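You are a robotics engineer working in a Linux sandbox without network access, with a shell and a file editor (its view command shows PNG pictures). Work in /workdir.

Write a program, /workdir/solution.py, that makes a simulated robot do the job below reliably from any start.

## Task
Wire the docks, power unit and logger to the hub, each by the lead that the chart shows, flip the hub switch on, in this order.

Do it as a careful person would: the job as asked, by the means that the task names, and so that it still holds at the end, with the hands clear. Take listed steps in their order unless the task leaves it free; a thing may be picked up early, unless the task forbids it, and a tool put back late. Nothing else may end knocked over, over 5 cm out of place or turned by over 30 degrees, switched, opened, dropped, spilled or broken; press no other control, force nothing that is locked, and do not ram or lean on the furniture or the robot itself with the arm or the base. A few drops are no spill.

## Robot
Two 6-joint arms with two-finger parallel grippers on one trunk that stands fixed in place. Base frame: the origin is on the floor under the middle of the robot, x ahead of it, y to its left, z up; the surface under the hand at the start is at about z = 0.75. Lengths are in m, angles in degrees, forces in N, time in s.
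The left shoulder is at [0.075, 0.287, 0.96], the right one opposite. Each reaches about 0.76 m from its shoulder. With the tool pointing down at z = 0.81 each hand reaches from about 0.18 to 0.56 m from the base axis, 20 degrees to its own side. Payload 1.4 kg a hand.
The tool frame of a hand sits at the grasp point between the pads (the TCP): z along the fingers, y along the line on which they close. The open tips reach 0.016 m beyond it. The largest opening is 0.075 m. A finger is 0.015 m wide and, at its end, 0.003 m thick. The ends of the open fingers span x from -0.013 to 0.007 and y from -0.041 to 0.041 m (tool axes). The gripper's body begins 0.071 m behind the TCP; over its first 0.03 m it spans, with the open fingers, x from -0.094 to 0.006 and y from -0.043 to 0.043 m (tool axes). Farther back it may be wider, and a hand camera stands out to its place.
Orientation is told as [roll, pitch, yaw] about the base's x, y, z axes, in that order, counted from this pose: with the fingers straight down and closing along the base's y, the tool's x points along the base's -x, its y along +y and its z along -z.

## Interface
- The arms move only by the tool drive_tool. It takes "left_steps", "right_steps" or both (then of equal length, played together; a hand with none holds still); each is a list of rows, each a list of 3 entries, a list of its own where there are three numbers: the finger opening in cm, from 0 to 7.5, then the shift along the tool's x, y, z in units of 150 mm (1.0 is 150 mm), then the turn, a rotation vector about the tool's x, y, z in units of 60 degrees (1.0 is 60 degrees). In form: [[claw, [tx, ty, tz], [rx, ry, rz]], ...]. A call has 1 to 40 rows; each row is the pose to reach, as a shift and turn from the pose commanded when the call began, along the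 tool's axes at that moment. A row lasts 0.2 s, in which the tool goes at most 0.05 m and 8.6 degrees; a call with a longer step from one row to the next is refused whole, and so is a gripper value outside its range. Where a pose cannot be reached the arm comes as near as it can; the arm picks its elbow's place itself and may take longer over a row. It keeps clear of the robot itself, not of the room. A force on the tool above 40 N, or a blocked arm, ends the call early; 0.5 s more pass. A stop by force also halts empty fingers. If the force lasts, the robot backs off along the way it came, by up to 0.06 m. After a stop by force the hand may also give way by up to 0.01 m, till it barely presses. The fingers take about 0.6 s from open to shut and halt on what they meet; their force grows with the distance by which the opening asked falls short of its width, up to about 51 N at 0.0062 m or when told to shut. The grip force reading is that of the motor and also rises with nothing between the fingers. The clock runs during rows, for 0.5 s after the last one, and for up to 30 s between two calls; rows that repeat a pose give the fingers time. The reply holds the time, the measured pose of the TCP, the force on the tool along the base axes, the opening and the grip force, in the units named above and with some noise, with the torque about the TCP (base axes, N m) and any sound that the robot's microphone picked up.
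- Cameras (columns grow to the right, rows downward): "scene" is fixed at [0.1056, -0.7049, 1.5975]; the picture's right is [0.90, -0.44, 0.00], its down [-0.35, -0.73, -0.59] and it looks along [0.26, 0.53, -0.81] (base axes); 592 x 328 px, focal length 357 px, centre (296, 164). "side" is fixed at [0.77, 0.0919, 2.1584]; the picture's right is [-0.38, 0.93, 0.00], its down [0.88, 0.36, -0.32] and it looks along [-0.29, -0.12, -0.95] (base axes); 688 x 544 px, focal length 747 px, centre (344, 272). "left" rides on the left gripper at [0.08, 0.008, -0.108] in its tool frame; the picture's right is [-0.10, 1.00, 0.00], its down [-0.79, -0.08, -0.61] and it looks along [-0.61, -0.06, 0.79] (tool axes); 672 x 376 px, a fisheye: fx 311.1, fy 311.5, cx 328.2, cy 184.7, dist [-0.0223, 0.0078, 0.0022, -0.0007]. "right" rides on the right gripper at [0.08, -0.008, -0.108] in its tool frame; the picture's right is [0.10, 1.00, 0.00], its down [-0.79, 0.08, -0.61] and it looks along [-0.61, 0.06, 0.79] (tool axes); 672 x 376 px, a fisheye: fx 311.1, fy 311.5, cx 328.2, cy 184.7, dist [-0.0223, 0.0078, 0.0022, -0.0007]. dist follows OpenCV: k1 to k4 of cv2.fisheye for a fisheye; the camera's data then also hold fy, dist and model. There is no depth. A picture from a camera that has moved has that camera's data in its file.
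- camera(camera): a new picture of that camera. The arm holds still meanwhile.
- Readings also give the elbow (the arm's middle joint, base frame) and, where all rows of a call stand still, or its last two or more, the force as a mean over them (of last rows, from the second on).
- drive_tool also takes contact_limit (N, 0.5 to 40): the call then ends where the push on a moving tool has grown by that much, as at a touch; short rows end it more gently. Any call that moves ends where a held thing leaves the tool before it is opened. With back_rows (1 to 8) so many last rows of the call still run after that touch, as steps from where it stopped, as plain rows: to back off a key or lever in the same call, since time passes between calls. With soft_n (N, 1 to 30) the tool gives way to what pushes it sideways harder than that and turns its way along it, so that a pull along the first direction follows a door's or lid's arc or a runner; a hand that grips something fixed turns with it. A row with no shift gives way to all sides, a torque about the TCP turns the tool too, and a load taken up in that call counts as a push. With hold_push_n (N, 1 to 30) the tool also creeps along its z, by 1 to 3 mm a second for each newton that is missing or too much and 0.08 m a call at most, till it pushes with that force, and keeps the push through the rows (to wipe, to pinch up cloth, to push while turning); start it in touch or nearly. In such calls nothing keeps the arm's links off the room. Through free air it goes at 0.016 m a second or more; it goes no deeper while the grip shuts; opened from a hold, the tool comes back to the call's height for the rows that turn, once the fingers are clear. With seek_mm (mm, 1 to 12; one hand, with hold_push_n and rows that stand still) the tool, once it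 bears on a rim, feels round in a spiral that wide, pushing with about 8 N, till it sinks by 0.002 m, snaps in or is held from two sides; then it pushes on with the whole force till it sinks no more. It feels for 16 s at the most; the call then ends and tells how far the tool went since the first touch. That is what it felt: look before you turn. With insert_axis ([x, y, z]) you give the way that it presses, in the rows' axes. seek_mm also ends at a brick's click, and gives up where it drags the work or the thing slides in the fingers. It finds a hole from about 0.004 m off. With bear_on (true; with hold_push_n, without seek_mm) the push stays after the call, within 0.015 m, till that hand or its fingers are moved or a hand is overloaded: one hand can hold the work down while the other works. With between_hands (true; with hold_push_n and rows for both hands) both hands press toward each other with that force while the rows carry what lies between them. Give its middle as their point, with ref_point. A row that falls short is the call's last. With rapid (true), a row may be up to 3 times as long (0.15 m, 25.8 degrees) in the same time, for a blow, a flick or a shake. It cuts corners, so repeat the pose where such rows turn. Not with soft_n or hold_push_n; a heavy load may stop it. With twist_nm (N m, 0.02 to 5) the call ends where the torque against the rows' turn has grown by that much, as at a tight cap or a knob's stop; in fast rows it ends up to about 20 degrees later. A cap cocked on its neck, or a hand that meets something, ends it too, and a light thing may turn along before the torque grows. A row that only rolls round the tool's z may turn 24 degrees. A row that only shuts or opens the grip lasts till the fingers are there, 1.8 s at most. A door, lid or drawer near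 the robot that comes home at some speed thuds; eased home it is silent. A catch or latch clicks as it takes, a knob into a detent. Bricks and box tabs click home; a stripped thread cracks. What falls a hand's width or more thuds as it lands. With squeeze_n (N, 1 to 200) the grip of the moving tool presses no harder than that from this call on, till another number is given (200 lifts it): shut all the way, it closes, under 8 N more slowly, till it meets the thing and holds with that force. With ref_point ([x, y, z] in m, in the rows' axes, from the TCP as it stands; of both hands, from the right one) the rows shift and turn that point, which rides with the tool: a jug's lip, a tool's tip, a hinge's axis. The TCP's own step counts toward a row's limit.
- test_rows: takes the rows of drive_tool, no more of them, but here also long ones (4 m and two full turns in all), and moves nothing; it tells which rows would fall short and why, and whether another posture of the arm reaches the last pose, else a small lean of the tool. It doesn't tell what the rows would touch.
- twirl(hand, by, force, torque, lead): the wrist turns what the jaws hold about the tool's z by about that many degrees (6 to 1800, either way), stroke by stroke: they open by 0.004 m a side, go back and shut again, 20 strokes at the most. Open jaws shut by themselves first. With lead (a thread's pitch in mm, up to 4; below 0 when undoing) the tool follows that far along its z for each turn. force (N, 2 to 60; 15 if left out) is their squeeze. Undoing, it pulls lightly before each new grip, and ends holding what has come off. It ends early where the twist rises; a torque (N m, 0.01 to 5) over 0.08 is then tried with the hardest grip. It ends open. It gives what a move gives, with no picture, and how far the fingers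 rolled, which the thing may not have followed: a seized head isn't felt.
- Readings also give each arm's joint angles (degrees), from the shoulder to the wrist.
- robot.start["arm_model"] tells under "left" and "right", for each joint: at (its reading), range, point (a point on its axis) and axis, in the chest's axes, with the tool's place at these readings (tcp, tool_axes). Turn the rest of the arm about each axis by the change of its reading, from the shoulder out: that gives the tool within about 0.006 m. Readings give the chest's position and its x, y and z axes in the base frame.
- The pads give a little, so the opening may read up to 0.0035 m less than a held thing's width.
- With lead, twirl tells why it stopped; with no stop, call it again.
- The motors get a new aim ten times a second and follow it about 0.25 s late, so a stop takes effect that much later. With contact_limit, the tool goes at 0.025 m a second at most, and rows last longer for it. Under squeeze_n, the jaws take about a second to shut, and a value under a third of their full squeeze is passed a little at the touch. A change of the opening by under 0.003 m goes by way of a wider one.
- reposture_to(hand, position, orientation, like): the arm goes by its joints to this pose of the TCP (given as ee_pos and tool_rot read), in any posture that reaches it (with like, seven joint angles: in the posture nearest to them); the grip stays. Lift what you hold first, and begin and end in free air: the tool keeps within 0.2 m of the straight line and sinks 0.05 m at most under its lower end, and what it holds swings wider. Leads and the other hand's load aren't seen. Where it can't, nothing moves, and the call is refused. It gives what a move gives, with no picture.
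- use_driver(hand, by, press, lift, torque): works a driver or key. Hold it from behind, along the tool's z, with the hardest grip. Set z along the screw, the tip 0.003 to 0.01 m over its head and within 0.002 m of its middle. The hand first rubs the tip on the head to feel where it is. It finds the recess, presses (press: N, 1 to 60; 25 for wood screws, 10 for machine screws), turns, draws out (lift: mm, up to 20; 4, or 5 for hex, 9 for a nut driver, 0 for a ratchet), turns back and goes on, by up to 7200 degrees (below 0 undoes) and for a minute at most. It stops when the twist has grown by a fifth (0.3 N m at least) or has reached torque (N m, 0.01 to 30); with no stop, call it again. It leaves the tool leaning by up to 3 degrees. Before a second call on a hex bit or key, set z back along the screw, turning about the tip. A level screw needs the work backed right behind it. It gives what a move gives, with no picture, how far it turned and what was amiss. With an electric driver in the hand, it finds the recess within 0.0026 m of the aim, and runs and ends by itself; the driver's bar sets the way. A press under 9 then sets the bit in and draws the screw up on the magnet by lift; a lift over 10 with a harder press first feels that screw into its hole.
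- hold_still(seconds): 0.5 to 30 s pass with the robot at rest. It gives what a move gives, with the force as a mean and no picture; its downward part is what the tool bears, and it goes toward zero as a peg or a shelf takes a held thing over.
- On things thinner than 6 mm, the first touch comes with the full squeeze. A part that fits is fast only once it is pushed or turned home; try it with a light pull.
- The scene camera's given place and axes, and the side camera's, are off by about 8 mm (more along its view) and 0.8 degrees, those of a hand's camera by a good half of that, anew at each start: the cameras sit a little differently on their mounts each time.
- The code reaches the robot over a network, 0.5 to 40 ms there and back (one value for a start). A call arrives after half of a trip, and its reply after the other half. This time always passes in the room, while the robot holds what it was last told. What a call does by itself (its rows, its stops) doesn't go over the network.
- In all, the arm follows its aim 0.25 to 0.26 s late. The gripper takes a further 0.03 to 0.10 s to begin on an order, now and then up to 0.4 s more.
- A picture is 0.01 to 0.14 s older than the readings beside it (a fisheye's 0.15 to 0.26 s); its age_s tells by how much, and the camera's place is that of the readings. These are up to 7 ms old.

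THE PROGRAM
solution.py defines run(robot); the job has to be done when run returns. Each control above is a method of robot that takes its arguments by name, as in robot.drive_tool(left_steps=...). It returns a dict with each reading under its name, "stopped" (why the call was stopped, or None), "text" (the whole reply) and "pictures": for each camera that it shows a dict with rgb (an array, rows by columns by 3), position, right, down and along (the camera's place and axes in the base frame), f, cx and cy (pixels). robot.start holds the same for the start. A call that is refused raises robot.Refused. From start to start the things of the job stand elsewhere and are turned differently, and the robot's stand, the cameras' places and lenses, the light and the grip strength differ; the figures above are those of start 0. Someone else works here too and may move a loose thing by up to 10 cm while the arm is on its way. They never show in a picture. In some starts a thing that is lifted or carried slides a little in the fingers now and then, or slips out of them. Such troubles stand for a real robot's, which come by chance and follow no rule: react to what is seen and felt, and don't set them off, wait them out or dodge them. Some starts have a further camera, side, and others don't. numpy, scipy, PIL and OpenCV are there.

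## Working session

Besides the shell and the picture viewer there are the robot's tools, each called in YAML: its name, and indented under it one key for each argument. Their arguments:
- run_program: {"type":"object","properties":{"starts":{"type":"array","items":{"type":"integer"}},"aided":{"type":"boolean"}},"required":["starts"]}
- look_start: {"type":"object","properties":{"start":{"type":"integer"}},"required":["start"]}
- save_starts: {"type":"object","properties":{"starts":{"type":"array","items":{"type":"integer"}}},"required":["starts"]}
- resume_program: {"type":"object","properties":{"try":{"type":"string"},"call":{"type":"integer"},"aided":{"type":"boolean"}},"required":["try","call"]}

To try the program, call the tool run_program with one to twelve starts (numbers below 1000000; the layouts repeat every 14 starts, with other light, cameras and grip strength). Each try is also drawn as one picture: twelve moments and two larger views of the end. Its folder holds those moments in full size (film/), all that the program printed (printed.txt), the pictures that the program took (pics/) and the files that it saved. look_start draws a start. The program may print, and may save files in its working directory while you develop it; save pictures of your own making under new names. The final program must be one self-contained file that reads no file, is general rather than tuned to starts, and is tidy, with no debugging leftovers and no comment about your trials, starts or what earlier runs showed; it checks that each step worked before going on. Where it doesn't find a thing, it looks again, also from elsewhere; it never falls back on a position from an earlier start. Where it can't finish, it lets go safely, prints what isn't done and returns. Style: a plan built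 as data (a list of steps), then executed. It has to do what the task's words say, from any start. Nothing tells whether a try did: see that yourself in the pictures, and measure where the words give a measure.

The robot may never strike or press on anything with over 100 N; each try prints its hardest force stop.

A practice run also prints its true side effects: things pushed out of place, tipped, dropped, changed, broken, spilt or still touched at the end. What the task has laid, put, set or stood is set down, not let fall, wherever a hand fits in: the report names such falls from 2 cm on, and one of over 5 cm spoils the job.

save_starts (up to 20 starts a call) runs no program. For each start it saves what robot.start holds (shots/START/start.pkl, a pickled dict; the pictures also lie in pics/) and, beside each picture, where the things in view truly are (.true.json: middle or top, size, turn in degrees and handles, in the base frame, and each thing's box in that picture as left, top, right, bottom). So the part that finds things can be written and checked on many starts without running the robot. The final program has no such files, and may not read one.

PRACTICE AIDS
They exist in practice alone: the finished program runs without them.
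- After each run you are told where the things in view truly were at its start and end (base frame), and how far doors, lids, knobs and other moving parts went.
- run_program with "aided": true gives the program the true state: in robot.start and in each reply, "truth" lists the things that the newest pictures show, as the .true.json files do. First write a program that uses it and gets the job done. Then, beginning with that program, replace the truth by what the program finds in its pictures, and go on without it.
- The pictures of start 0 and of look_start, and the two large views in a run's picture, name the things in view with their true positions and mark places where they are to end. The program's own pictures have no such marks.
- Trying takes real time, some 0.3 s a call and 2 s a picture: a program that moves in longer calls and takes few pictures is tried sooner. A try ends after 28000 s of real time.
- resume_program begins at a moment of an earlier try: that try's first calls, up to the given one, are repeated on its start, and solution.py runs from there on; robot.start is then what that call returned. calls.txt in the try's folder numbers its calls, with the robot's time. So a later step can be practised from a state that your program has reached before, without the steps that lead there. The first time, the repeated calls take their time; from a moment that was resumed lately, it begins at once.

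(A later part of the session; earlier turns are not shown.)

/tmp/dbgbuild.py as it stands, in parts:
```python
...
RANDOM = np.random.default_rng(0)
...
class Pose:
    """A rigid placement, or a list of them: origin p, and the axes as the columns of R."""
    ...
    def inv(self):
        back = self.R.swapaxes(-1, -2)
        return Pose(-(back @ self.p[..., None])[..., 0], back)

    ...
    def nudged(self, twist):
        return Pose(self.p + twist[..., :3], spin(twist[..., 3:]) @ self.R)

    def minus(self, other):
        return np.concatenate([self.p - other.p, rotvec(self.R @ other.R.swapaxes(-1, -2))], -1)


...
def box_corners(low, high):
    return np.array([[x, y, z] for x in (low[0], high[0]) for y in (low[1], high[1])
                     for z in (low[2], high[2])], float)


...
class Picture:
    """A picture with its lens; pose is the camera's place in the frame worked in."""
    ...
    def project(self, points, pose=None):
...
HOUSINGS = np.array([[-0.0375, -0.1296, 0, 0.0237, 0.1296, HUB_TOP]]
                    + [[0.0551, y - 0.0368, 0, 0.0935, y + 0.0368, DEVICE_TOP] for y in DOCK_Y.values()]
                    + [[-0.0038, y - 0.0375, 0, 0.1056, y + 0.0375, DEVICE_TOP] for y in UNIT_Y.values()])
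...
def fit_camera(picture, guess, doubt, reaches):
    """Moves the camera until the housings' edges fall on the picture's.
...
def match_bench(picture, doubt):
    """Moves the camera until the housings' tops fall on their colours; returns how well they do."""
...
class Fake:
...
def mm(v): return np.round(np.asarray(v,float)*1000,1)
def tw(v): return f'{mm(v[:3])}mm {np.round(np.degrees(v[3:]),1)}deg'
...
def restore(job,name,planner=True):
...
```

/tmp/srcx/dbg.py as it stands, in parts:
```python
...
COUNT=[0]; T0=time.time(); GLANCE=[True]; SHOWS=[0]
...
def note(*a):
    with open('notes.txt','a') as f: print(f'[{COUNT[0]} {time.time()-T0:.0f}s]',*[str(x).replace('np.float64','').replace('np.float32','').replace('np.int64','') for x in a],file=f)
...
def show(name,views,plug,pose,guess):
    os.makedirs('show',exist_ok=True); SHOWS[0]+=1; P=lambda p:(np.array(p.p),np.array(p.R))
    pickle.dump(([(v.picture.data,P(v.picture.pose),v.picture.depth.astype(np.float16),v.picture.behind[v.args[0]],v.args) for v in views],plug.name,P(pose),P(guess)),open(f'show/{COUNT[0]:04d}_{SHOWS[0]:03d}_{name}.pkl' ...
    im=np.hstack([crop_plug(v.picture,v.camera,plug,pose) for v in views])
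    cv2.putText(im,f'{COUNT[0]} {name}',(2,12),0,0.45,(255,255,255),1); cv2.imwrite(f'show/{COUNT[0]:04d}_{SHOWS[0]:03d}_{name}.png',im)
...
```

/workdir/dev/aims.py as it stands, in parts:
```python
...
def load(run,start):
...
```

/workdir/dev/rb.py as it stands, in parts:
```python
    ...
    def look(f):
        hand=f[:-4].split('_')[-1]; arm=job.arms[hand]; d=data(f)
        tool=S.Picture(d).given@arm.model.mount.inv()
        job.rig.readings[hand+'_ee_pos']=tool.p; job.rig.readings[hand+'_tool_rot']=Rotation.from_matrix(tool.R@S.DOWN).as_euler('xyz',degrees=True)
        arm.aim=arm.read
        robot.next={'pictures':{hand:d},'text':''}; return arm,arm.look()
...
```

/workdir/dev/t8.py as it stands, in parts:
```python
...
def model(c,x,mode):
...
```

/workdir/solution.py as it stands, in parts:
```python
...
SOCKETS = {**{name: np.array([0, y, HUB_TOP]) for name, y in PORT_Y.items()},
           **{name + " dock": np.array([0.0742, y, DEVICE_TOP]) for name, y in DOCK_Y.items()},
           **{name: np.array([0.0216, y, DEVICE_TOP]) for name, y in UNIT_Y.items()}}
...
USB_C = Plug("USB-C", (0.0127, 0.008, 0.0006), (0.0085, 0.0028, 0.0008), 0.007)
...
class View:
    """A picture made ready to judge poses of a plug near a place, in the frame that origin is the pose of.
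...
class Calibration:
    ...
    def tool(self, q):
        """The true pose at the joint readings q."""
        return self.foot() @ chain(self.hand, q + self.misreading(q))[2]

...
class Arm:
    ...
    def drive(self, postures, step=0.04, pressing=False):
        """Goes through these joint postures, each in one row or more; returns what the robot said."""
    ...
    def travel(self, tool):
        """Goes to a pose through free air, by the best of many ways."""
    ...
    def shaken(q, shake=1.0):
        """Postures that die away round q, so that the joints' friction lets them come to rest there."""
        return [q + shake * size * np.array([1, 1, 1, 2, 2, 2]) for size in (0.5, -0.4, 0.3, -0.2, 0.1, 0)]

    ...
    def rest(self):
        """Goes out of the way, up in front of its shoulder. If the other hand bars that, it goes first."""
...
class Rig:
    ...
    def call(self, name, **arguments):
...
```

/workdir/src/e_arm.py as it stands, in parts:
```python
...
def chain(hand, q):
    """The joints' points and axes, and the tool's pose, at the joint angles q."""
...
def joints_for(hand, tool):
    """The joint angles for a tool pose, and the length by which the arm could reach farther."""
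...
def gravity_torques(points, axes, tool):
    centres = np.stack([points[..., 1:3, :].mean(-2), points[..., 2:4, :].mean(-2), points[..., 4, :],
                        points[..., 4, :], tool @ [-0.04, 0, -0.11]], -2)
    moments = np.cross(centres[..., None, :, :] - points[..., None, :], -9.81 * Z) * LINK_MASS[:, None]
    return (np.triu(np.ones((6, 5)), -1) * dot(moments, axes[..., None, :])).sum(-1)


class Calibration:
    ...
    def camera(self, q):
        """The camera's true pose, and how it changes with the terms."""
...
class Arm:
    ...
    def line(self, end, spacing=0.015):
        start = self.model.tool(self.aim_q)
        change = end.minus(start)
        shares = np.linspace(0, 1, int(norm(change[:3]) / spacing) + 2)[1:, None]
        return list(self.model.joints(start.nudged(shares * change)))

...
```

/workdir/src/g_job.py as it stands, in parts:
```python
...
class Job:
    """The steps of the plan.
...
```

```bash
cd /workdir/runs/055_start31; grep -v "way out\|travel" notes.txt | cut -c1-220; python3 -c "
import cv2,glob,numpy as np
ims=[cv2.imread(f) for f in sorted(glob.glob('show/*.png'))]
ims+=[0*ims[0]]*(-len(ims)%5)
cv2.imwrite('/workdir/view/a.png',cv2.resize(np.vstack([np.hstack(ims[i:i+5]) for i in range(0,len(ims),5)]),None,fx=1.2,fy=1.2))"
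```

```text
[645 19s] view red dock [ 0.1  -0.92 -0.39] 0.25 (37, 0.79)
[645 19s] lean red dock -16 33.2 [  1.  10.  34.  36.  25.  14.   2.  -7. -14. -16. -22. -26. -29. -30. -33.]
[648 22s] view red dock [ 0.45 -0.8  -0.39] 0.26 (71, 0.76)
[648 22s] lean red dock -16 55.0 [  2.  22.  57.  59.  45.  27.   4. -11. -26. -34. -46. -51. -57. -61. -66.]
[648 22s] unplug red dock left 11.6 [ 0.   -0.71 -0.71] [1. 0. 0.]
[656 32s] left settle [-1.1  1.5 -0.3] [0.1 0.1 0.2] [ 0.08  0.11 -0.24 -0.12 -0.06  0.16]
[660 39s] left settle [0.2 1.4 2.6] [1.2 0.9 0.7] [ 0.28  0.12  0.23 -0.6   0.    0.17]
[661 42s] gap in socket 11.9 51.4
[663 45s] pressed [-0.4  2.1 -3.8]mm [0.8 0.2 0.6]deg 11.9 [-0.1, 0.5, 13.5]
[673 55s] view red dock [ 0.1  -0.93 -0.36] 0.25 (8, 0.16)
[673 55s] lean red dock 24 17.1 [-74. -73. -65. -53. -49. -39. -30. -19. -16.  -5.  -6.  -9.  -5.   1.  -4.]
[676 59s] view red dock [ 0.48 -0.76 -0.43] 0.27 (83, 0.8)
[676 59s] lean red dock 8 -4.3 [-90. -86. -73. -58. -48. -30. -19.  -9.  -8.  -7. -12. -25. -25. -18. -20.]
[679 62s] view yellow dock [ 0.21 -0.89 -0.41] 0.31 (53, 0.74)
[679 63s] lean yellow dock -4 -4.8 [  8.   8.   0.   4.   6.  13.  17.  16.  16.  15.  12.   5.  -2.  -6. -13.]
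[686 71s] view green dock [ 0.03  0.92 -0.39] 0.25 (44, 0.79)
[686 71s] lean green dock 0 -26.4 [-36. -26. -25. -22.  -6.  15.  25.  28.  26.  15.   1.  -9. -20. -23. -29.]
[686 71s] unplug yellow dock right 9.1 [-0.    0.71 -0.71] [-1. -0.  0.]
[698 92s] right settle [-0.1  0.1 -5.3] [ 1.5  1.4 -0.2] [3.8 1.8 6.7] [-0.04 -2.5   2.5  -2.5   0.28  1.1 ]
[702 100s] right settle [3.6 1.1 4. ] [3.3 1.1 4.5] [-0.02 -2.5   2.5  -2.5   0.12  0.83]
[703 105s] gap in socket 11.9 51.1
[705 109s] pressed [ 1.2 -0.1  3.2]mm [-0.1 -0.   0.1]deg 11.9 [1.6, 0.1, 14.6]
[715 121s] view yellow dock [-0.05  0.92 -0.4 ] 0.27 (47, 0.85)
[715 122s] lean yellow dock 24 3.3 [-21. -23. -13.   5.  14.  17.  19.  19.  20.  14.   9.   9.  23.  23.  18.]
[722 130s] view yellow dock [ 0.14 -0.9  -0.41] 0.29 (38, 0.7)
[722 130s] lean yellow dock -4 -10.0 [ -9. -17.  -6.  12.  21.  30.  31.  28.  28.  21.  11.  -1.   7.   3.  -2.]
[722 130s] unplug green dock right 6.2 [-0.    0.71 -0.71] [-1. -0.  0.]
[736 147s] right settle [ 0.7  1.1 -7.1] [ 0.7  0.5 -1.7] [5.  0.7 7.1] [-0.09 -2.5   2.5  -2.5   0.02  0.99]
[740 150s] right settle [3.  0.9 3.5] [3.3 1.2 4.9] [-0.15 -2.5   2.5  -2.5  -0.01  1.15]
[741 152s] gap in socket 11.9 51.1
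[743 155s] pressed [ 0.4 -1.3  1.8]mm [-0.3  0.2 -0.1]deg 11.9 [0.1, -0.6, 13.3]
[753 166s] view green dock [ 0.45  0.77 -0.45] 0.24 (75, 0.81)
[753 166s] lean green dock 0 -13.6 [-20. -23. -21. -14.  -4.   7.  10.  11.  10.   4.  -3. -14. -25. -28. -28.]
[760 173s] view red dock [ 0.41 -0.82 -0.4 ] 0.25 (70, 0.75)
[760 173s] lean red dock -4 -17.3 [-29. -27. -28. -19.  -8.   6.   9.   8.   4.  -8. -17. -21. -30. -33. -34.]
```

View /workdir/view/a.png

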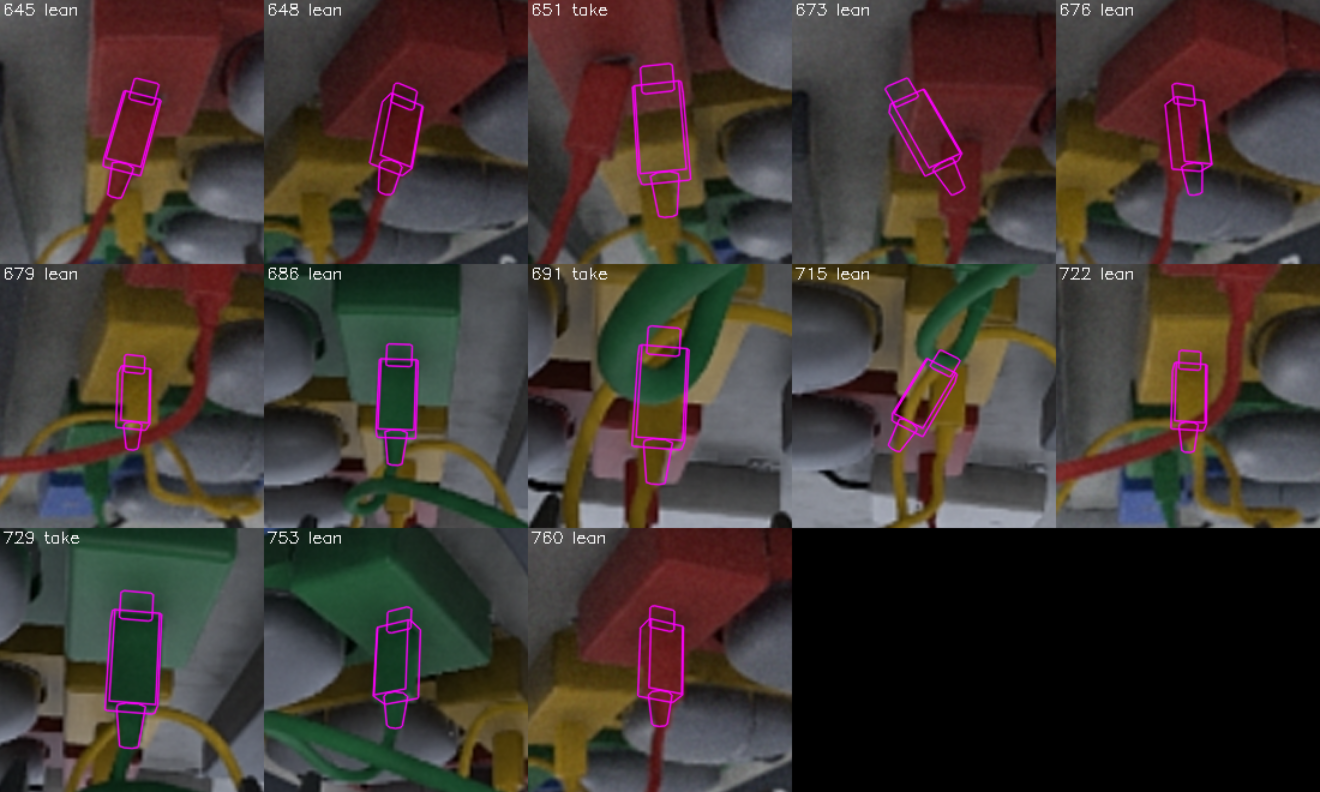

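```bash
cd /workdir/dev; cat > t651.py <<'E'
from rb import *
import glob,cv2
ims=[]
for f in ('0648_002_lean','0651_003_take','0673_004_lean','0676_005_lean'):
    views,plug,pose,guess=pickle.load(open(f'/workdir/runs/055_start31/show/{f}.pkl','rb'))
    d,P,depth,behind,args=views[0]; pic=S.Picture(d); pic.pose=S.Pose(*P)
    im=np.clip(pic.rgb[...,::-1].astype(float)*1.5,0,255).astype(np.uint8).copy()
    for e in S.EDGES:
        a,b=pic.project(np.array([e[:3]-e[3:6],e[:3]+e[3:6]]))
        if np.isfinite([a,b]).all() and np.abs([a,b]).max()<2000: cv2.line(im,tuple(np.rint(a).astype(int).tolist()),tuple(np.rint(b).astype(int).tolist()),(255,255,0),1,cv2.LINE_AA)
    ims.append(im); print(f,S.mm(pic.pose.p))
cv2.imwrite('/workdir/view/a.png',np.vstack([np.hstack(ims[:2]),np.hstack(ims[2:])]))
E
python3 t651.py; sed -n 80,158p ../src/c_bench.py
```

```text
0648_002_lean [-43.8 360.1 142. ]
0651_003_take [ 86.2 326.8 118.3]
0673_004_lean [ 49.9 377.4 128.3]
0676_005_lean [-56.  356.4 157.5]
    keep = ((facing.max(1) > 0) & (np.abs(facing).min(1) > 0.12) & ~hidden(points, picture.pose.p, DEVICES)
            & (norm(along) > 3) & picture.sees(runs, norm(points - picture.pose.p)[:, None]).all(1))
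    weight = EDGES[:, 12] * np.where(crease, 0.6, 1)
    return points[keep], runs[keep], unit(along[keep] @ [[0, 1], [-1, 0]]), weight[keep]


def fit_camera(picture, guess, doubt, reaches):
    """Moves the camera until the housings' edges fall on the picture's.

    guess and doubt are its pose and covariance beforehand. Returns how many pieces agree, what
    share of those in view they are, and the information matrix of what was seen.
    """
    prior = np.linalg.inv(doubt)
    for reach in reaches:
        points, runs, normals, weight = visible_edges(picture)
        if len(points) < 8:
            return 0, 0.0, np.zeros((6, 6))
        offsets, strength = picture.edge_offsets(runs, normals, reach)
        found = runs[:, 3] + normals * offsets[:, None]
        weight = weight * np.minimum(strength / 0.12, 1) * (strength > 0.04)

        def misfit(pose):
            return ((picture.project(points, pose) - found) * normals).sum(1)

        for scale in np.array([0.6, 0.6, 0.3, 0.3]) * reach:
            miss = misfit(picture.pose)
            moved = picture.pose.nudged(1e-5 * np.eye(6)).inv() @ points
            slope = (dot(picture.project(moved, Pose()) - found, normals) - miss).T / 1e-5
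            w = weight / (scale * (1 + (miss / scale) ** 2)) ** 2
            information = slope.T @ (slope * w[:, None])
            pull = slope.T @ (w * miss) + prior @ picture.pose.minus(guess)
            picture.pose = picture.pose.nudged(-np.linalg.solve(information + prior, pull))
    agree = int(((np.abs(misfit(picture.pose)) < 0.8) & (weight > 0)).sum())
    return agree, agree / len(points), information


def centre_on_mouth(picture, socket, obstacle):
    """Turns the camera until the socket's mouth falls on its place.

    Returns whether the mouth was seen past the obstacle, which is given by its corners.
    """
    middle, half = SOCKETS[socket] + MOUTH_RISE * Z, np.array([*MOUTHS.get(socket, (0, 0)), 0]) / 2
    sight = middle - picture.pose.p
    grid = np.array([[x, y, 0] for x in np.linspace(-1, 1, 7) for y in np.linspace(-1, 1, 7)])
    mouth, box = middle + 0.85 * half * grid, np.concatenate([obstacle.min(0) - 0.002, obstacle.max(0) + 0.002])
    inside, ring = picture.project(mouth), picture.project(middle + (half + 0.004) * grid[np.abs(grid).max(1) == 1])
    if (socket not in MOUTHS or unit(sight)[2] > -0.17 or hidden(mouth, picture.pose.p, box[None]).any()
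            or not picture.sees(ring, norm(sight) - 0.015).all()):
        return False
    unlike = np.minimum(norm(picture.log - np.median(picture.sample(ring), 0)), 1.2)
    shifts = 0.25 * np.stack(np.meshgrid(range(-18, 19), range(-18, 19)), -1).reshape(-1, 1, 2)
    contrast = picture.sample(inside + shifts, unlike).mean(1) - 1.5 * picture.sample(ring + shifts, unlike).mean(1)
    best = (contrast - 0.003 * dot(shifts, shifts)[:, 0]).argmax()
    picture.mouth = shifts[best, 0], contrast[best]  #D
    if contrast[best] < 0.05 or np.abs(shifts[best]).max() > 4.4:
        return False
    turn = shortest_turn(picture.ray(picture.project(middle) + shifts[best, 0]), unit(sight))
    picture.pose = Pose(picture.pose.p, turn.as_matrix() @ picture.pose.R)
    return True


def match_bench(picture, doubt):
    """Moves the camera until the housings' tops fall on their colours; returns how well they do."""
    shares = np.array([[a, b, 1] for a in (0.1, 0.5, 0.9) for b in np.linspace(0.05, 0.95, 6)])
    points = (HOUSINGS[:, None, :3] + shares * (HOUSINGS[:, None, 3:] - HOUSINGS[:, None, :3])).reshape(-1, 3)
    tints = np.repeat([TINT[paint] for paint in HOUSING_PAINT], len(shares), 0)
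    tones = hues(picture.log)
    tones -= np.median(tones[::2, ::2][picture.depth > 5], 0)

    def score(twists, _):
        pixels = picture.project(picture.pose.nudged(twists).inv() @ points, Pose())
        match = np.minimum(dot(picture.sample(pixels, tones), tints) / dot(tints, tints), 0.8) - 0.3
        return 3 * (match * picture.sees(pixels)).sum(-1)

    twist, best = anneal(score, doubt, 14, first=20000)
    picture.pose = picture.pose.nudged(twist)
    return best
```

View /workdir/view/a.png

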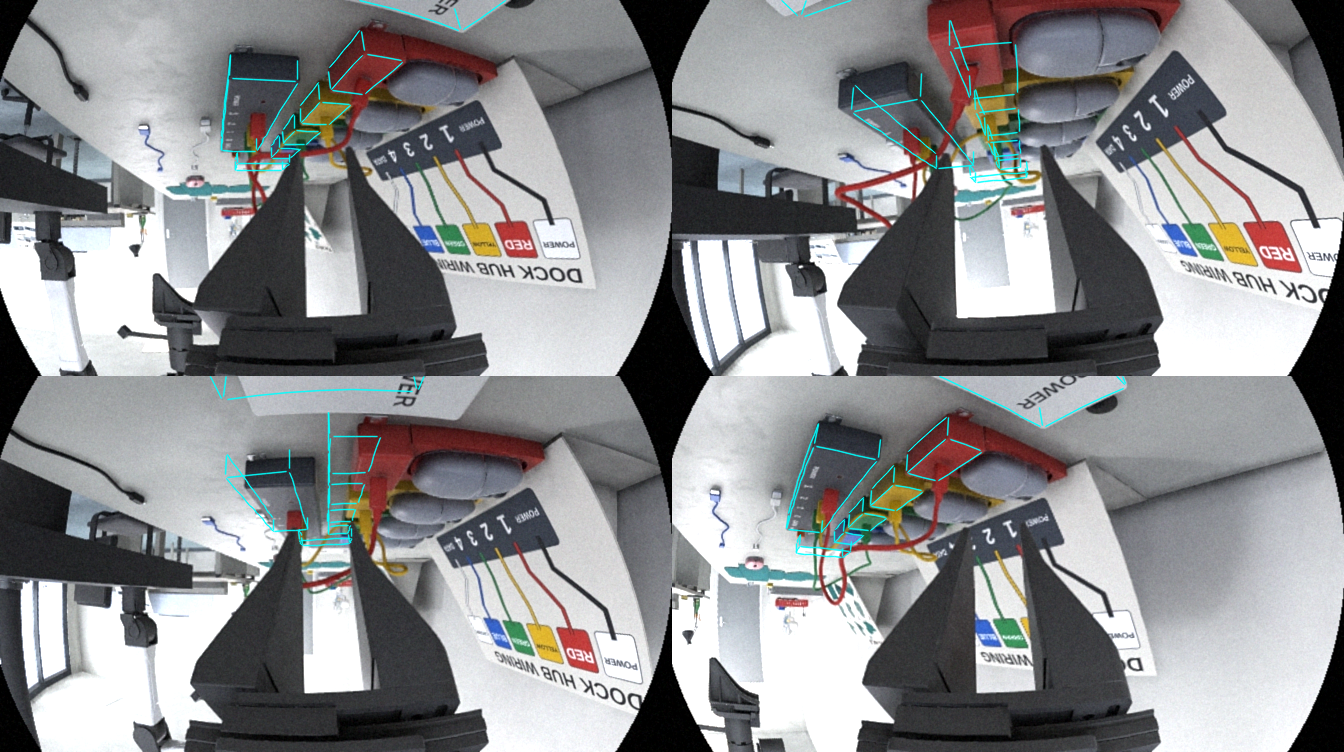

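```bash
cd /workdir/dev; cat > t652.py <<'E'
from rb import *
f=open('/workdir/runs/055_start31/log.pkl','rb')
while True:
    try: n,name,a,r=pickle.load(f)
    except EOFError: break
    if 641<=n<=680 and name!='test_rows':
        extra=''
        if name=='camera':
            p=r['pictures'][a['camera']]; extra=f"age {p['age_s']} pos {np.round(p['position'],4)}"
        else: extra=f"rows {len(list(a.values())[0])}"
        print(n,name,r['clock'],r['left_joint angles'],r['left_ee_pos'],r['left_force'],extra)
E
python3 t652.py
```

```text
642 drive_tool 713.6 [-2.7, 52.5, 0.0, 66.3, 53.2, 38.5, -72.7] [0.5535, 0.2195, 0.845] [-0.2, -0.2, 0.3] rows 19
644 drive_tool 715.5 [1.0, 52.2, 0.0, 59.4, 59.4, 47.9, -68.4] [0.5564, 0.2103, 0.8634] [-6.1, -0.5, -0.7] rows 6Traceback (most recent call last):
  File "/workdir/dev/t652.py", line 11, in <module>
    print(n,name,r['clock'],r['left_joint angles'],r['left_ee_pos'],r['left_force'],extra)
                 ~^^^^^^^^^
KeyError: 'clock'
```

```bash
cd /workdir/dev; sed -i "s/print(n,name,r\['clock'\].*/print(n,name,*[r.get(k) for k in ('clock','left_joint angles','left_ee_pos','left_tool_rot','left_force')],extra)/" t652.py; python3 t652.py
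```

```text
642 drive_tool 713.6 [-2.7, 52.5, 0.0, 66.3, 53.2, 38.5, -72.7] [0.5535, 0.2195, 0.845] [-9.2, -51.3, -69.4] [-0.2, -0.2, 0.3] rows 19
644 drive_tool 715.5 [1.0, 52.2, 0.0, 59.4, 59.4, 47.9, -68.4] [0.5564, 0.2103, 0.8634] [-7.5, -42.4, -70.0] [-6.1, -0.5, -0.7] rows 6
645 camera None None None None None age 0.173 pos [0.5321 0.3406 0.888 ]
647 drive_tool 717.7 [3.0, 29.0, 0.0, 98.9, 31.6, 51.5, -51.6] [0.4871, 0.201, 0.8667] [-6.8, -42.4, -59.1] [-0.7, -0.1, -0.2] rows 6
648 camera None None None None None age 0.203 pos [0.4371 0.324  0.8912]
650 drive_tool 720.5 [6.4, 66.0, 0.0, 36.7, 74.3, 47.0, -79.3] [0.5644, 0.1605, 0.847] [-5.9, -42.8, -84.6] [3.2, 0.6, 1.1] rows 9
651 camera None None None None None age 0.197 pos [0.5704 0.293  0.8705]
652 camera None None None None None age 0.17 pos [0.5695 0.2933 0.8698]
654 drive_tool 723.3 [9.1, 66.4, 0.0, 43.2, 66.0, 47.3, -75.6] [0.56, 0.1373, 0.8152] [-7.3, -42.4, -83.6] [-2.0, 0.8, -0.1] rows 10
656 drive_tool 725.4 [9.3, 66.6, 0.0, 42.5, 66.0, 47.4, -75.1] [0.5612, 0.1359, 0.8156] [-7.2, -42.3, -83.5] [-3.6, 0.6, 0.7] rows 8
658 drive_tool 727.6 [10.9, 67.5, 0.0, 44.5, 61.4, 47.2, -72.8] [0.5615, 0.1198, 0.8001] [-7.0, -42.7, -83.6] [-0.2, 0.1, 0.0] rows 8
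660 drive_tool 729.5 [11.1, 67.9, 0.0, 44.1, 61.3, 47.7, -72.6] [0.5625, 0.1193, 0.7983] [-6.9, -42.3, -83.6] [-1.9, 1.3, 0.7] rows 7
661 drive_tool 731.0 [11.1, 67.4, 0.0, 45.2, 59.9, 47.7, -72.4] [0.5637, 0.1191, 0.7979] [-6.0, -42.5, -84.0] [0.3, 0.6, 0.1] rows 4
663 drive_tool 732.6 [11.1, 67.9, 0.0, 44.8, 60.6, 48.4, -72.1] [0.5617, 0.1212, 0.7943] [-7.0, -41.5, -83.0] [-0.1, 0.5, 13.5] rows 5
665 drive_tool 733.7 [11.0, 67.1, 0.0, 46.1, 59.0, 47.6, -71.9] [0.5637, 0.1196, 0.7965] [-6.2, -42.7, -83.4] [5.4, 0.0, 0.9] rows 3
666 drive_tool 734.8 [11.0, 67.5, 0.0, 45.6, 59.6, 48.1, -72.2] [0.5628, 0.1211, 0.7937] [-6.5, -42.0, -83.4] [-0.1, 1.0, 0.0] rows 2
668 drive_tool 736.0 [8.0, 64.5, 0.0, 45.1, 65.7, 47.4, -75.9] [0.5604, 0.1481, 0.8223] [-6.8, -42.4, -83.0] [3.5, 0.1, -0.5] rows 3
670 drive_tool 737.2 [3.2, 65.8, 0.0, 32.9, 81.6, 47.0, -82.3] [0.5599, 0.1905, 0.8654] [-7.6, -42.5, -82.4] [-4.9, -0.3, -1.4] rows 3
672 drive_tool 739.2 [0.5, 54.8, 0.0, 55.7, 70.3, 44.9, -81.9] [0.5363, 0.2087, 0.8607] [-9.1, -44.4, -78.4] [1.2, 0.6, -0.3] rows 6
673 camera None None None None None age 0.202 pos [0.5334 0.3423 0.8799]
675 drive_tool 742.4 [3.5, 27.6, 0.0, 99.5, 22.2, 65.5, -29.5] [0.5167, 0.2227, 0.8732] [-4.4, -38.3, -38.2] [-0.1, 0.4, 0.1] rows 11
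676 camera None None None None None age 0.172 pos [0.4249 0.3156 0.9076]
678 drive_tool 744.8 [7.4, 38.2, 0.0, 77.8, 44.3, 52.5, -52.7] [0.5277, 0.1655, 0.8907] [-6.1, -41.3, -64.5] [-0.8, 0.1, 0.1] rows 8
679 camera None None None None None age 0.202 pos [0.4886 0.2916 0.918 ]
```

```bash
cd /workdir/dev; cat > t653.py <<'E'
from rb import *
fake=S.Fake(31); job=S.Job(fake); S.restore(job,'/workdir/runs/038_start31/state_6_640.pkl')
f=open('/workdir/runs/055_start31/log.pkl','rb')
while True:
    try: n,name,a,r=pickle.load(f)
    except EOFError: break
    if name=='camera' and n<690:
        arm=job.arms[a['camera']]; fake.next=r; k=len(arm.model.sightings); t0=arm.model.terms.copy()
        pic=arm.look(); print(n,a['camera'],pic.quality,'learned',len(arm.model.sightings)-k,'fit-guess',S.tw(pic.pose.minus(pic.guess)),'terms',np.degrees(arm.model.terms-t0)[3:12].round(1))
        if n in(651,652,673):
            best=[]
            for i in range(60):
                d=np.diag([0.004**2]*3+[0.04**2]*3)
                pic.pose=pic.guess.nudged(S.RANDOM.multivariate_normal(np.zeros(6),d))
                ag,sh,_=S.fit_camera(pic,pic.guess,d,[10,7,5,4,3,2,2]); best.append((ag,sh,S.tw(pic.pose.minus(pic.guess))))
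            print('    wide',sorted(best)[-2:])
    elif name!='test_rows' and name!='camera': job.rig.readings.update(r)
E
timeout 300 python3 t653.py
```

```text
645 left (37, 0.79) learned 1 fit-guess [ 0.  -0.3 -0.2]mm [ 0.1 -0.1 -0.1]deg terms [ 0. -0. -0. -0. -0.  0. -0.  0. -0.]
648 left (72, 0.77) learned 1 fit-guess [ 0.3 -0.6 -0.1]mm [-0.1  0.   0.1]deg terms [-0.  0. -0.  0.  0.  0.  0. -0. -0.]
651 left (26, 0.39) learned 0 fit-guess [0. 0. 0.]mm [0. 0. 0.]deg terms [0. 0. 0. 0. 0. 0. 0. 0. 0.]
    wide [(24, 0.42857142857142855, '[-1.5 -0.9 -3.2]mm [ 4.3 -1.5  2.3]deg'), (26, 0.4482758620689655, '[ 2.4 -0.5 -2.8]mm [ 4.2 -0.4 -0.8]deg')]
652 left (24, 0.37) learned 0 fit-guess [0. 0. 0.]mm [0. 0. 0.]deg terms [0. 0. 0. 0. 0. 0. 0. 0. 0.]
    wide [(25, 0.5319148936170213, '[-1.4  0.6 -1.3]mm [ 1.4  0.1 -1.1]deg'), (25, 0.5434782608695652, '[-1.6  0.9 -1.1]mm [ 1.4  0.1 -1.1]deg')]
673 left (7, 0.14) learned 0 fit-guess [0. 0. 0.]mm [0. 0. 0.]deg terms [0. 0. 0. 0. 0. 0. 0. 0. 0.]
    wide [(21, 0.525, '[-2.2 -1.9 -0.2]mm [ 4.1  2.4 -0.7]deg'), (22, 0.55, '[-2.  -1.5  0.2]mm [ 4.1  2.5 -0.7]deg')]
676 left (83, 0.8) learned 1 fit-guess [ 0.5 -0.3 -0.2]mm [-0.   0.   0.2]deg terms [ 0.  0. -0.  0.  0. -0.  0.  0.  0.]
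679 left (53, 0.74) learned 1 fit-guess [ 0.3  0.3 -0.3]mm [ 0.  -0.1  0. ]deg terms [ 0.  0. -0. -0.  0.  0. -0. -0. -0.]
686 right (44, 0.79) learned 1 fit-guess [-0.2 -0.6 -0.6]mm [-0.   0.1 -0. ]deg terms [ 0.  0. -0. -0.  0. -0.  0.  0.  0.]
```

```bash
cd /workdir/dev; cat > t653.py <<'E'
from rb import *
import cv2
fake=S.Fake(31); job=S.Job(fake); S.restore(job,'/workdir/runs/038_start31/state_6_640.pkl')
f=open('/workdir/runs/055_start31/log.pkl','rb'); ims=[]
def draw(pic):
    im=np.clip(pic.rgb[...,::-1].astype(float)*1.5,0,255).astype(np.uint8).copy()
    for e in S.EDGES:
        a,b=pic.project(np.array([e[:3]-e[3:6],e[:3]+e[3:6]]))
        if np.isfinite([a,b]).all() and np.abs([a,b]).max()<2000: cv2.line(im,tuple(np.rint(a).astype(int).tolist()),tuple(np.rint(b).astype(int).tolist()),(255,255,0),1,cv2.LINE_AA)
    ims.append(im[:230,100:520])
while True:
    try: n,name,a,r=pickle.load(f)
    except EOFError: break
    if name=='camera' and n<690:
        arm=job.arms[a['camera']]; fake.next=r
        pic=arm.look()
        if n in(651,652,673):
            draw(pic)
            best=[]
            for i in range(12):
                d=np.diag([0.012**2]*3+[0.1**2]*3)
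                pic.pose=pic.guess; S.match_bench(pic,d); p0=pic.pose
                for j in range(8):
                    pic.pose=p0.nudged(S.RANDOM.normal(size=6)*([0.002]*3+[0.02]*3))
                    ag,sh,_=S.fit_camera(pic,pic.guess,d,[10,7,5,4,3,2,2]); best.append((ag,sh,S.tw(pic.pose.minus(pic.guess)),pic.pose))
            b=max(best,key=lambda b:b[0]); print(n,b[:3]); pic.pose=b[3]; draw(pic)
            q=arm.q; pts,ax,_=S.chain('left',q); print(ax.round(2))
    elif name!='test_rows' and name!='camera': job.rig.readings.update(r)
cv2.imwrite('/workdir/view/a.png',np.vstack([np.hstack(ims[::2]),np.hstack(ims[1::2])]))
E
timeout 400 python3 t653.py
```

```text
651 (25, 0.5208333333333334, '[17.1  6.4 -0.2]mm [ 2.3  4.1 -2. ]deg')
[[ 0.    0.   -1.  ]
 [ 0.11  0.99  0.  ]
 [ 0.11  0.99  0.  ]
 [ 0.11  0.99  0.  ]
 [ 0.99 -0.11  0.05]
 [ 0.04  0.68  0.73]]
652 (27, 0.5, '[18.8  6.1  0.5]mm [ 2.7  4.5 -2.3]deg')
[[ 0.    0.   -1.  ]
 [ 0.11  0.99  0.  ]
 [ 0.11  0.99  0.  ]
 [ 0.11  0.99  0.  ]
 [ 0.99 -0.11  0.05]
 [ 0.04  0.68  0.73]]
673 (21, 0.6363636363636364, '[-10.8   2.7   4.6]mm [ 4.4  2.9 -1. ]deg')
[[ 0.    0.   -1.  ]
 [ 0.01  1.    0.  ]
 [ 0.01  1.    0.  ]
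 [ 0.01  1.    0.  ]
 [ 1.   -0.01 -0.01]
 [ 0.02  0.71  0.71]]
```

View /workdir/view/a.png

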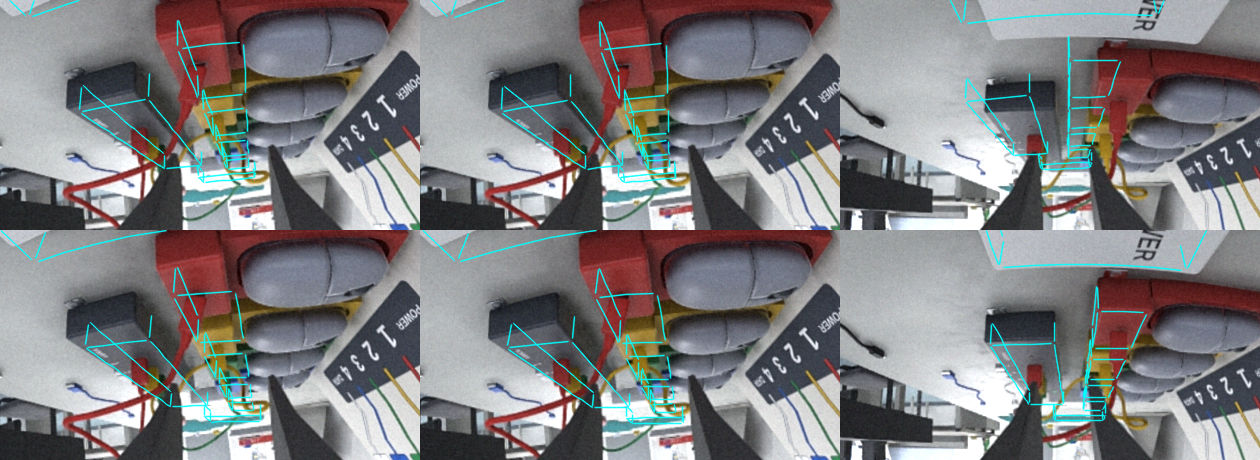

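```bash
cd /workdir/dev; cat > t653.py <<'E'
from rb import *
import cv2
fake=S.Fake(31); job=S.Job(fake); S.restore(job,'/workdir/runs/038_start31/state_6_640.pkl')
f=open('/workdir/runs/055_start31/log.pkl','rb'); ims=[]
while True:
    try: n,name,a,r=pickle.load(f)
    except EOFError: break
    if name=='camera' and n<680:
        arm=job.arms[a['camera']]; fake.next=r
        pic=arm.look()
        q=S.joints_for(arm.hand, pic.given @ arm.model.mount.inv())[0]
        print(n,q.round(1),S.gravity_torques(*S.chain(arm.hand,q)).round(2), 'fk',S.tw((S.chain(arm.hand,q)[2]@arm.model.mount).minus(pic.given)))
        if n in(652,673):
            res=[]
            for j in range(6):
              for dl in np.arange(-12,12.1,1):
                g=arm.model.camera(q+dl*np.eye(6)[j])[0]; pic.pose=g
                d=np.diag([0.002**2]*3+[0.01**2]*3)
                ag,sh,_=S.fit_camera(pic,g,d,[5,4,3,2,2]); res.append((ag,round(sh,2),j,dl,S.tw(pic.pose.minus(g))))
            for x in sorted(res)[-4:]: print('   ',x)
    elif name!='test_rows' and name!='camera': job.rig.readings.update(r)
print(np.degrees(job.arms['left'].model.terms[6:18]).round(2))
E
timeout 400 python3 t653.py
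```

```text
645 [  1.   52.1  59.4  59.6  47.9 -68.5] [ 0.   12.31  5.42  0.22  0.25 -0.  ] fk [ 0. -0. -0.]mm [ 0.  0. -0.]deg
648 [  3.   28.9  99.   31.7  51.6 -51.6] [ 0.    9.51  5.3   0.51  0.22 -0.  ] fk [-0.  0. -0.]mm [ 0.  0. -0.]deg
651 [  6.5  65.8  37.   74.4  47.1 -79.4] [ 0.   13.28  5.31  0.07  0.26 -0.  ] fk [-0.  0.  0.]mm [0. 0. 0.]deg
652 [  6.5  65.7  37.4  74.3  47.  -79.4] [ 0.   13.26  5.31  0.06  0.26 -0.  ] fk [ 0. -0.  0.]mm [-0.  0. -0.]deg
    (17, 0.4, 2, np.float64(2.0), '[ 0.4 -0.4 -0.4]mm [ 0.4 -0.1  0.2]deg')
    (19, 0.39, 4, np.float64(3.0), '[ 0.6 -0.5  0. ]mm [-0.2  0.  -0.1]deg')
    (24, 0.39, 4, np.float64(8.0), '[ 0.1  0.5 -0.3]mm [-0.5 -0.1 -0.1]deg')
    (26, 0.44, 4, np.float64(5.0), '[-0.8 -1.1 -0.4]mm [-0.2 -0.2 -0.6]deg')
673 [  0.5  54.6  55.9  70.5  45.  -82.1] [ 0.   12.29  5.18 -0.03  0.27 -0.  ] fk [0. 0. 0.]mm [ 0. -0. -0.]deg
    (20, 0.39, 2, np.float64(6.0), '[ 0.3 -0.1  0.1]mm [ 0.  -0.2  0.1]deg')
    (21, 0.36, 2, np.float64(10.0), '[-0.7 -0.  -1.3]mm [ 0.1 -0.   0. ]deg')
    (21, 0.42, 2, np.float64(8.0), '[ 0.3  0.5 -0.1]mm [-0.1 -0.  -0.1]deg')
    (24, 0.86, 2, np.float64(3.0), '[-1.9 -1.4  0.1]mm [ 0.4 -0.4 -0.4]deg')
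676 [  3.5  27.5  99.5  22.4  65.4 -29.5] [ 0.    9.62  5.59  0.77  0.14 -0.  ] fk [0. 0. 0.]mm [ 0.  0. -0.]deg
679 [  7.4  38.2  77.8  44.6  52.5 -52.8] [ 0.   11.01  5.62  0.49  0.22 -0.  ] fk [-0.  0. -0.]mm [ 0. -0.  0.]deg
[-0.67 -0.19 -0.66 -3.74 -1.93 -2.8   0.    0.06  0.03  0.12  0.05 -0.  ]
```

```bash
cd /workdir/dev; cat > t654.py <<'E'
from rb import *
import cv2
ims=[]
for f in ('0651_003_take','0673_004_lean'):
    views,plug,pose,guess=pickle.load(open(f'/workdir/runs/055_start31/show/{f}.pkl','rb'))
    d,P,depth,behind,args=views[0]; pic=S.Picture(d); pic.pose=S.Pose(*P)
    im=np.clip(pic.rgb[...,::-1].astype(float)*2,0,255).astype(np.uint8)[:190,140:440]
    im=cv2.resize(im,None,fx=4,fy=4,interpolation=cv2.INTER_CUBIC)
    for k,b in enumerate(S.HOUSINGS[[0,1,5]]):
        for i,c in enumerate(S.box_corners(b[:3],b[3:])):
            p=(pic.project(c)-[140,0])*4
            if np.isfinite(p).all() and np.abs(p).max()<3000:
                cv2.circle(im,tuple(int(v) for v in p),3,(255,255,0),-1); cv2.putText(im,f'{k}{i}',(int(p[0])+4,int(p[1])),0,0.5,(255,255,0),1)
    ims.append(im)
print([S.box_corners(b[:3],b[3:]) for b in S.HOUSINGS[[0,1]]])
cv2.imwrite('/workdir/view/a.png',np.vstack(ims))
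E
python3 t654.py
```

```text
[array([[-0.0375, -0.1296,  0.    ],
       [-0.0375, -0.1296,  0.0268],
       [-0.0375,  0.1296,  0.    ],
       [-0.0375,  0.1296,  0.0268],
       [ 0.0237, -0.1296,  0.    ],
       [ 0.0237, -0.1296,  0.0268],
       [ 0.0237,  0.1296,  0.    ],
       [ 0.0237,  0.1296,  0.0268]]), array([[0.0551, 0.1132, 0.    ],
       [0.0551, 0.1132, 0.0257],
       [0.0551, 0.1868, 0.    ],
       [0.0551, 0.1868, 0.0257],
       [0.0935, 0.1132, 0.    ],
       [0.0935, 0.1132, 0.0257],
       [0.0935, 0.1868, 0.    ],
       [0.0935, 0.1868, 0.0257]])]
```

View /workdir/view/a.png

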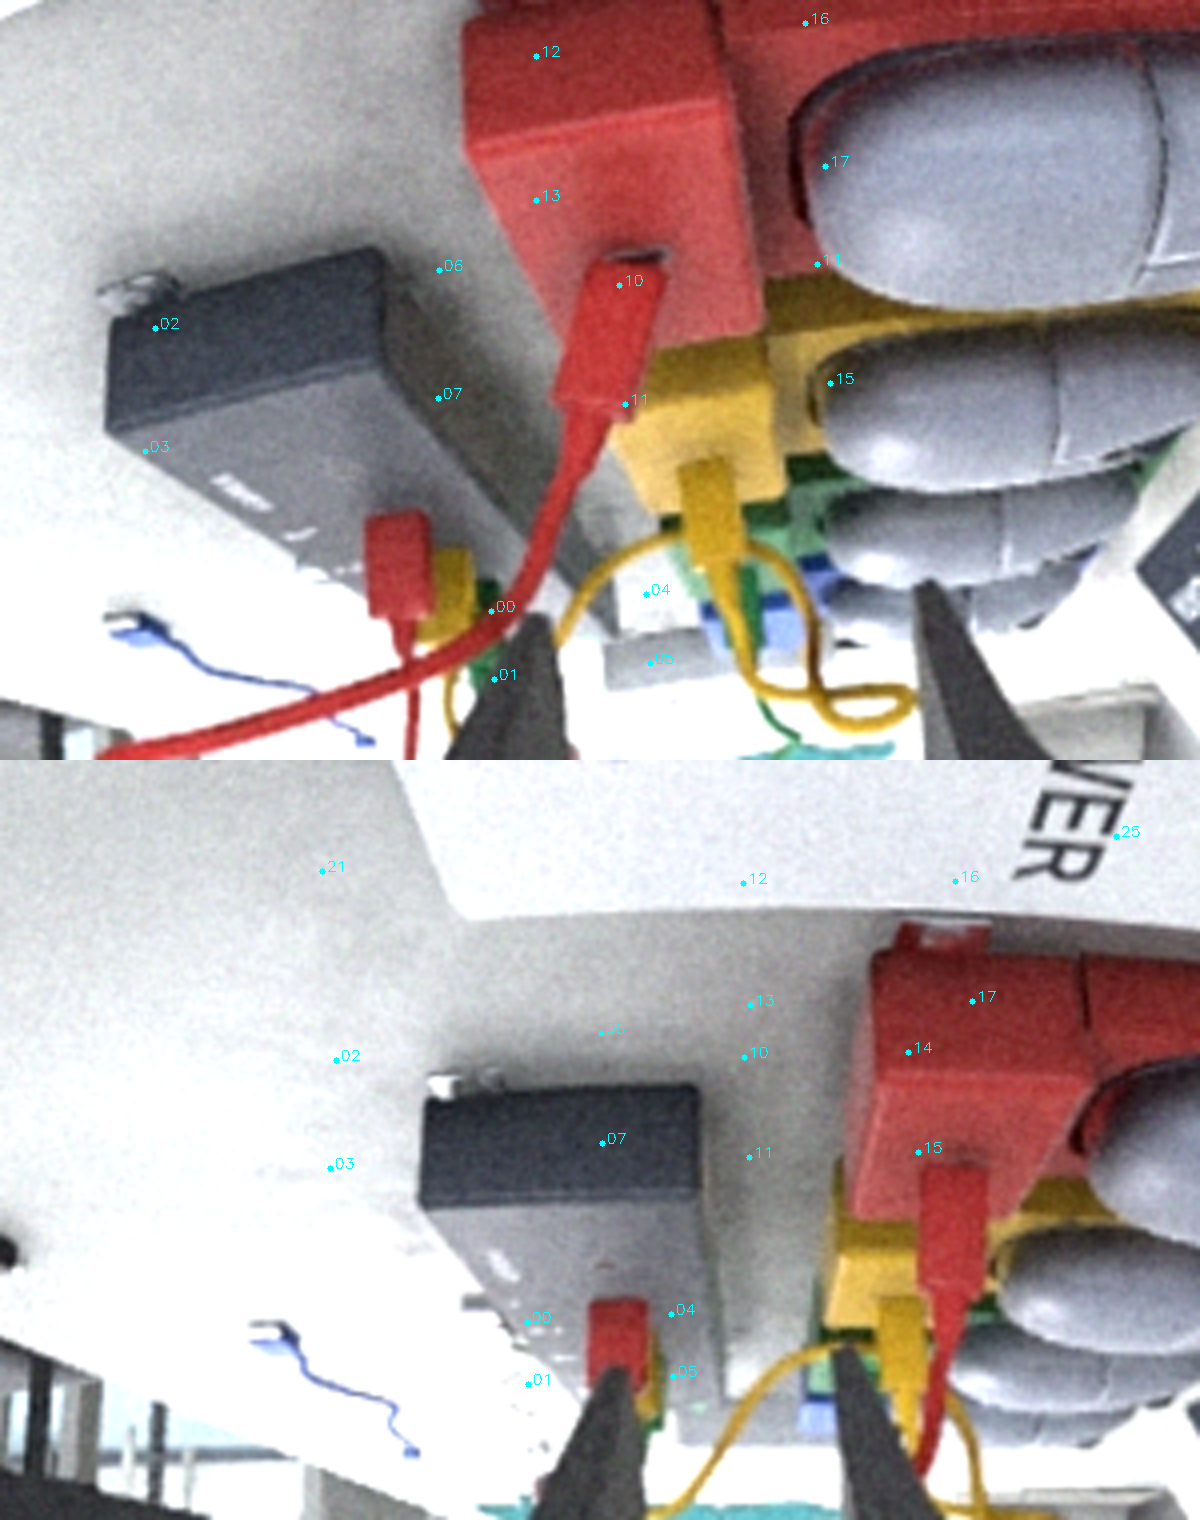

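```bash
cd /workdir/dev; cat > t655.py <<'E'
from rb import *
from scipy.optimize import least_squares
job=S.Job(S.Fake(31)); S.restore(job,'/workdir/runs/038_start31/state_6_640.pkl'); arm=job.arms['left']
C={f'{k}{i}':c for k,b in enumerate(S.HOUSINGS[[0,1]]) for i,c in enumerate(S.box_corners(b[:3],b[3:]))}
obs={'0651_003_take':{'02':(112,318),'03':(107,432),'06':(378,247),'07':(385,368),'12':(465,15),'13':(467,152),'17':(725,100),'15':(762,328)},
'0673_004_lean':{'02':(425,338),'03':(420,442),'06':(695,325),'07':(700,440),'12':(872,195),'13':(878,315),'16':(1085,200),'17':(1090,315),'11':(855,458),'15':(1020,455)}}
for f,o in obs.items():
    views,plug,pose,guess=pickle.load(open(f'/workdir/runs/055_start31/show/{f}.pkl','rb'))
    d,P,depth,behind,args=views[0]; pic=S.Picture(d); g=S.Pose(*P)
    X=np.array([C[k] for k in o]); U=np.array(list(o.values()))/4+[140,0]
    r=least_squares(lambda t:(pic.project(X,g.nudged(t))-U).ravel(),np.zeros(6)); print(f,S.tw(r.x),np.abs(r.fun).mean().round(2))
    q=S.joints_for('left', pic.given @ arm.model.mount.inv())[0]
    print('  model vs stored',S.tw(arm.model.camera(q)[0].minus(g)), 'given',pic.given.p, pic.given.R.round(2).tolist())
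    for js in ([0],[1],[2],[3],[4],[5],[3,4],[3,5],[4,5],[3,4,5]):
        r=least_squares(lambda t:(pic.project(X,arm.model.camera(q+t@np.eye(6)[js])[0])-U).ravel(),np.zeros(len(js))); print('   ',js,r.x.round(1),np.abs(r.fun).mean().round(2))
E
python3 t655.py
```

```text
0651_003_take [ 3.1  2.1 19.3]mm [ 1.2 -3.5  0.7]deg 0.72
  model vs stored [0.  0.1 0. ]mm [-0.  0. -0.]deg given [0.5704 0.293  0.8705] [[1.0, 0.0, -0.05], [-0.05, -0.16, -0.99], [-0.01, 0.99, -0.16]]
    [0] [0.6] 11.06
    [1] [-1.5] 6.78
    [2] [-2.1] 1.37
    [3] [-1.8] 6.81
    [4] [-1.7] 9.29
    [5] [-3.3] 12.21
    [3, 4] [-2.  -1.9] 2.32
    [3, 5] [-3.1  5. ] 5.33
    [4, 5] [-2.9 -6.2] 4.03
    [3, 4, 5] [-1.6 -2.2 -1.4] 2.04
0673_004_lean [-15.8  -0.2 -11.3]mm [ 0.6  2.1 -0.4]deg 0.98
  model vs stored [0.  0.1 0. ]mm [-0.  0. -0.]deg given [0.5334 0.3423 0.8799] [[1.0, 0.05, 0.02], [0.02, -0.12, -0.99], [-0.04, 0.99, -0.13]]
    [0] [0.7] 21.28
    [1] [2.4] 11.64
    [2] [3.4] 1.6
    [3] [4.] 8.28
    [4] [2.6] 14.5
    [5] [13.4] 15.49
    [3, 4] [4.  2.6] 2.05
    [3, 5] [3.9 1.2] 8.21
    [4, 5] [ 2.2 13.4] 12.98
    [3, 4, 5] [ 4.2  2.6 -1. ] 1.91
```

```bash
cd /workdir; cat > /tmp/tail.py <<'E'
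def run(robot):
    job=Job(robot); restore(job,'/workdir/runs/038_start31/state_6_640.pkl'); COUNT[0]=640
    job.arms['right'].rest(); arm=job.arms['left']
    def looks(tag):
        for wait in (0,2):
            if wait: job.rig.call('hold_still',seconds=wait)
            p=arm.look(); note(tag,wait,arm.q.round(1),p.quality,tw(p.pose.minus(p.guess))); show('x',[View(p,'red',SOCKETS['red dock'])],USB_C,job.seated['red dock'][1],Pose())
    arm.travel(arm.model.tool(np.array([3.,28.9,99,31.7,51.6,-51.6]))); looks('a')
    for q in ([6.5,65.8,37,74.4,47.1,-79.4],[0.5,54.6,55.9,70.5,45,-82.1],[0.5,54.6,55.9,60,45,-82.1],[0.5,54.6,55.9,80,45,-82.1],[0.5,54.6,55.9,70.5,45,-82.1],[0.5,54.6,55.9,70.5,45,-70]):
        q=np.array(q); arm.drive([q,*arm.shaken(q)[3:]]); looks('b')
E
cat src/[a-z]_*.py src/dbg.py /tmp/tail.py > solution.py; python3 -c "import solution"
```

```text
(no output)
```

resume_program:
  try: "038_start31"
  call: 640

```text
start 31: the program ran to its end; ended at 746 s after 37 calls; force stops 0; side effects: none; picture: runs/056_start31/film.png
truly, at the start (base frame, m): red lead middle [0.354, 0.172, 0.752]; red plug middle [0.367, 0.008, 0.754], turned -175.0 degrees; red plug middle [0.34, 0.335, 0.754], turned 5.0 degrees; yellow lead middle [0.245, -0.224, 0.752]; yellow plug middle [0.236, -0.059, 0.754], turned 3.0 degrees; yellow plug middle [0.255, -0.388, 0.754], turned -177.0 degrees; green lead middle [0.319, 0.243, 0.752]; green plug middle [0.339, 0.08, 0.754], turned -166.0 degrees; green plug middle [0.316, 0.406, 0.754], turned 0.0 degrees; blue lead middle [0.319, -0.28, 0.752]; blue plug middle [0.336, -0.116, 0.754], turned -6.0 degrees; blue plug middle [0.301, -0.443, 0.754], turned 174.0 degrees; black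 lead middle [0.288, 0.192, 0.753]; black plug middle [0.303, 0.027, 0.755], turned -174.0 degrees; black plug middle [0.274, 0.356, 0.755], turned 7.0 degrees; white lead middle [0.409, -0.264, 0.753]
truly, at the end (base frame, m): red lead middle [0.493, 0.071, 0.854]; red plug middle [0.487, 0.011, 0.791], turned 179.0 degrees; red plug middle [0.557, 0.11, 0.794], turned 178.0 degrees; yellow lead middle [0.555, -0.002, 0.819]; yellow plug middle [0.488, -0.023, 0.791], turned -1.0 degrees; yellow plug middle [0.564, 0.011, 0.793], turned 2.0 degrees; green lead middle [0.525, -0.121, 0.845]; green plug middle [0.488, -0.057, 0.791], turned -178.0 degrees; green plug middle [0.563, -0.09, 0.792], turned 178.0 degrees; blue lead middle [0.323, -0.28, 0.752]; blue plug middle [0.336, -0.116, 0.754], turned -6.0 degrees; blue plug middle [0.302, -0.442, 0.754], turned 167.0 degrees; black lead middle [0.287, 0.19, 0.753]; black plug middle [0.291, 0.025, 0.755], turned 179.0 degrees; black plug middle [0.274, 0.355, 0.755], turned 6.0 degrees; white lead middle [0.41, -0.259, 0.753]
```

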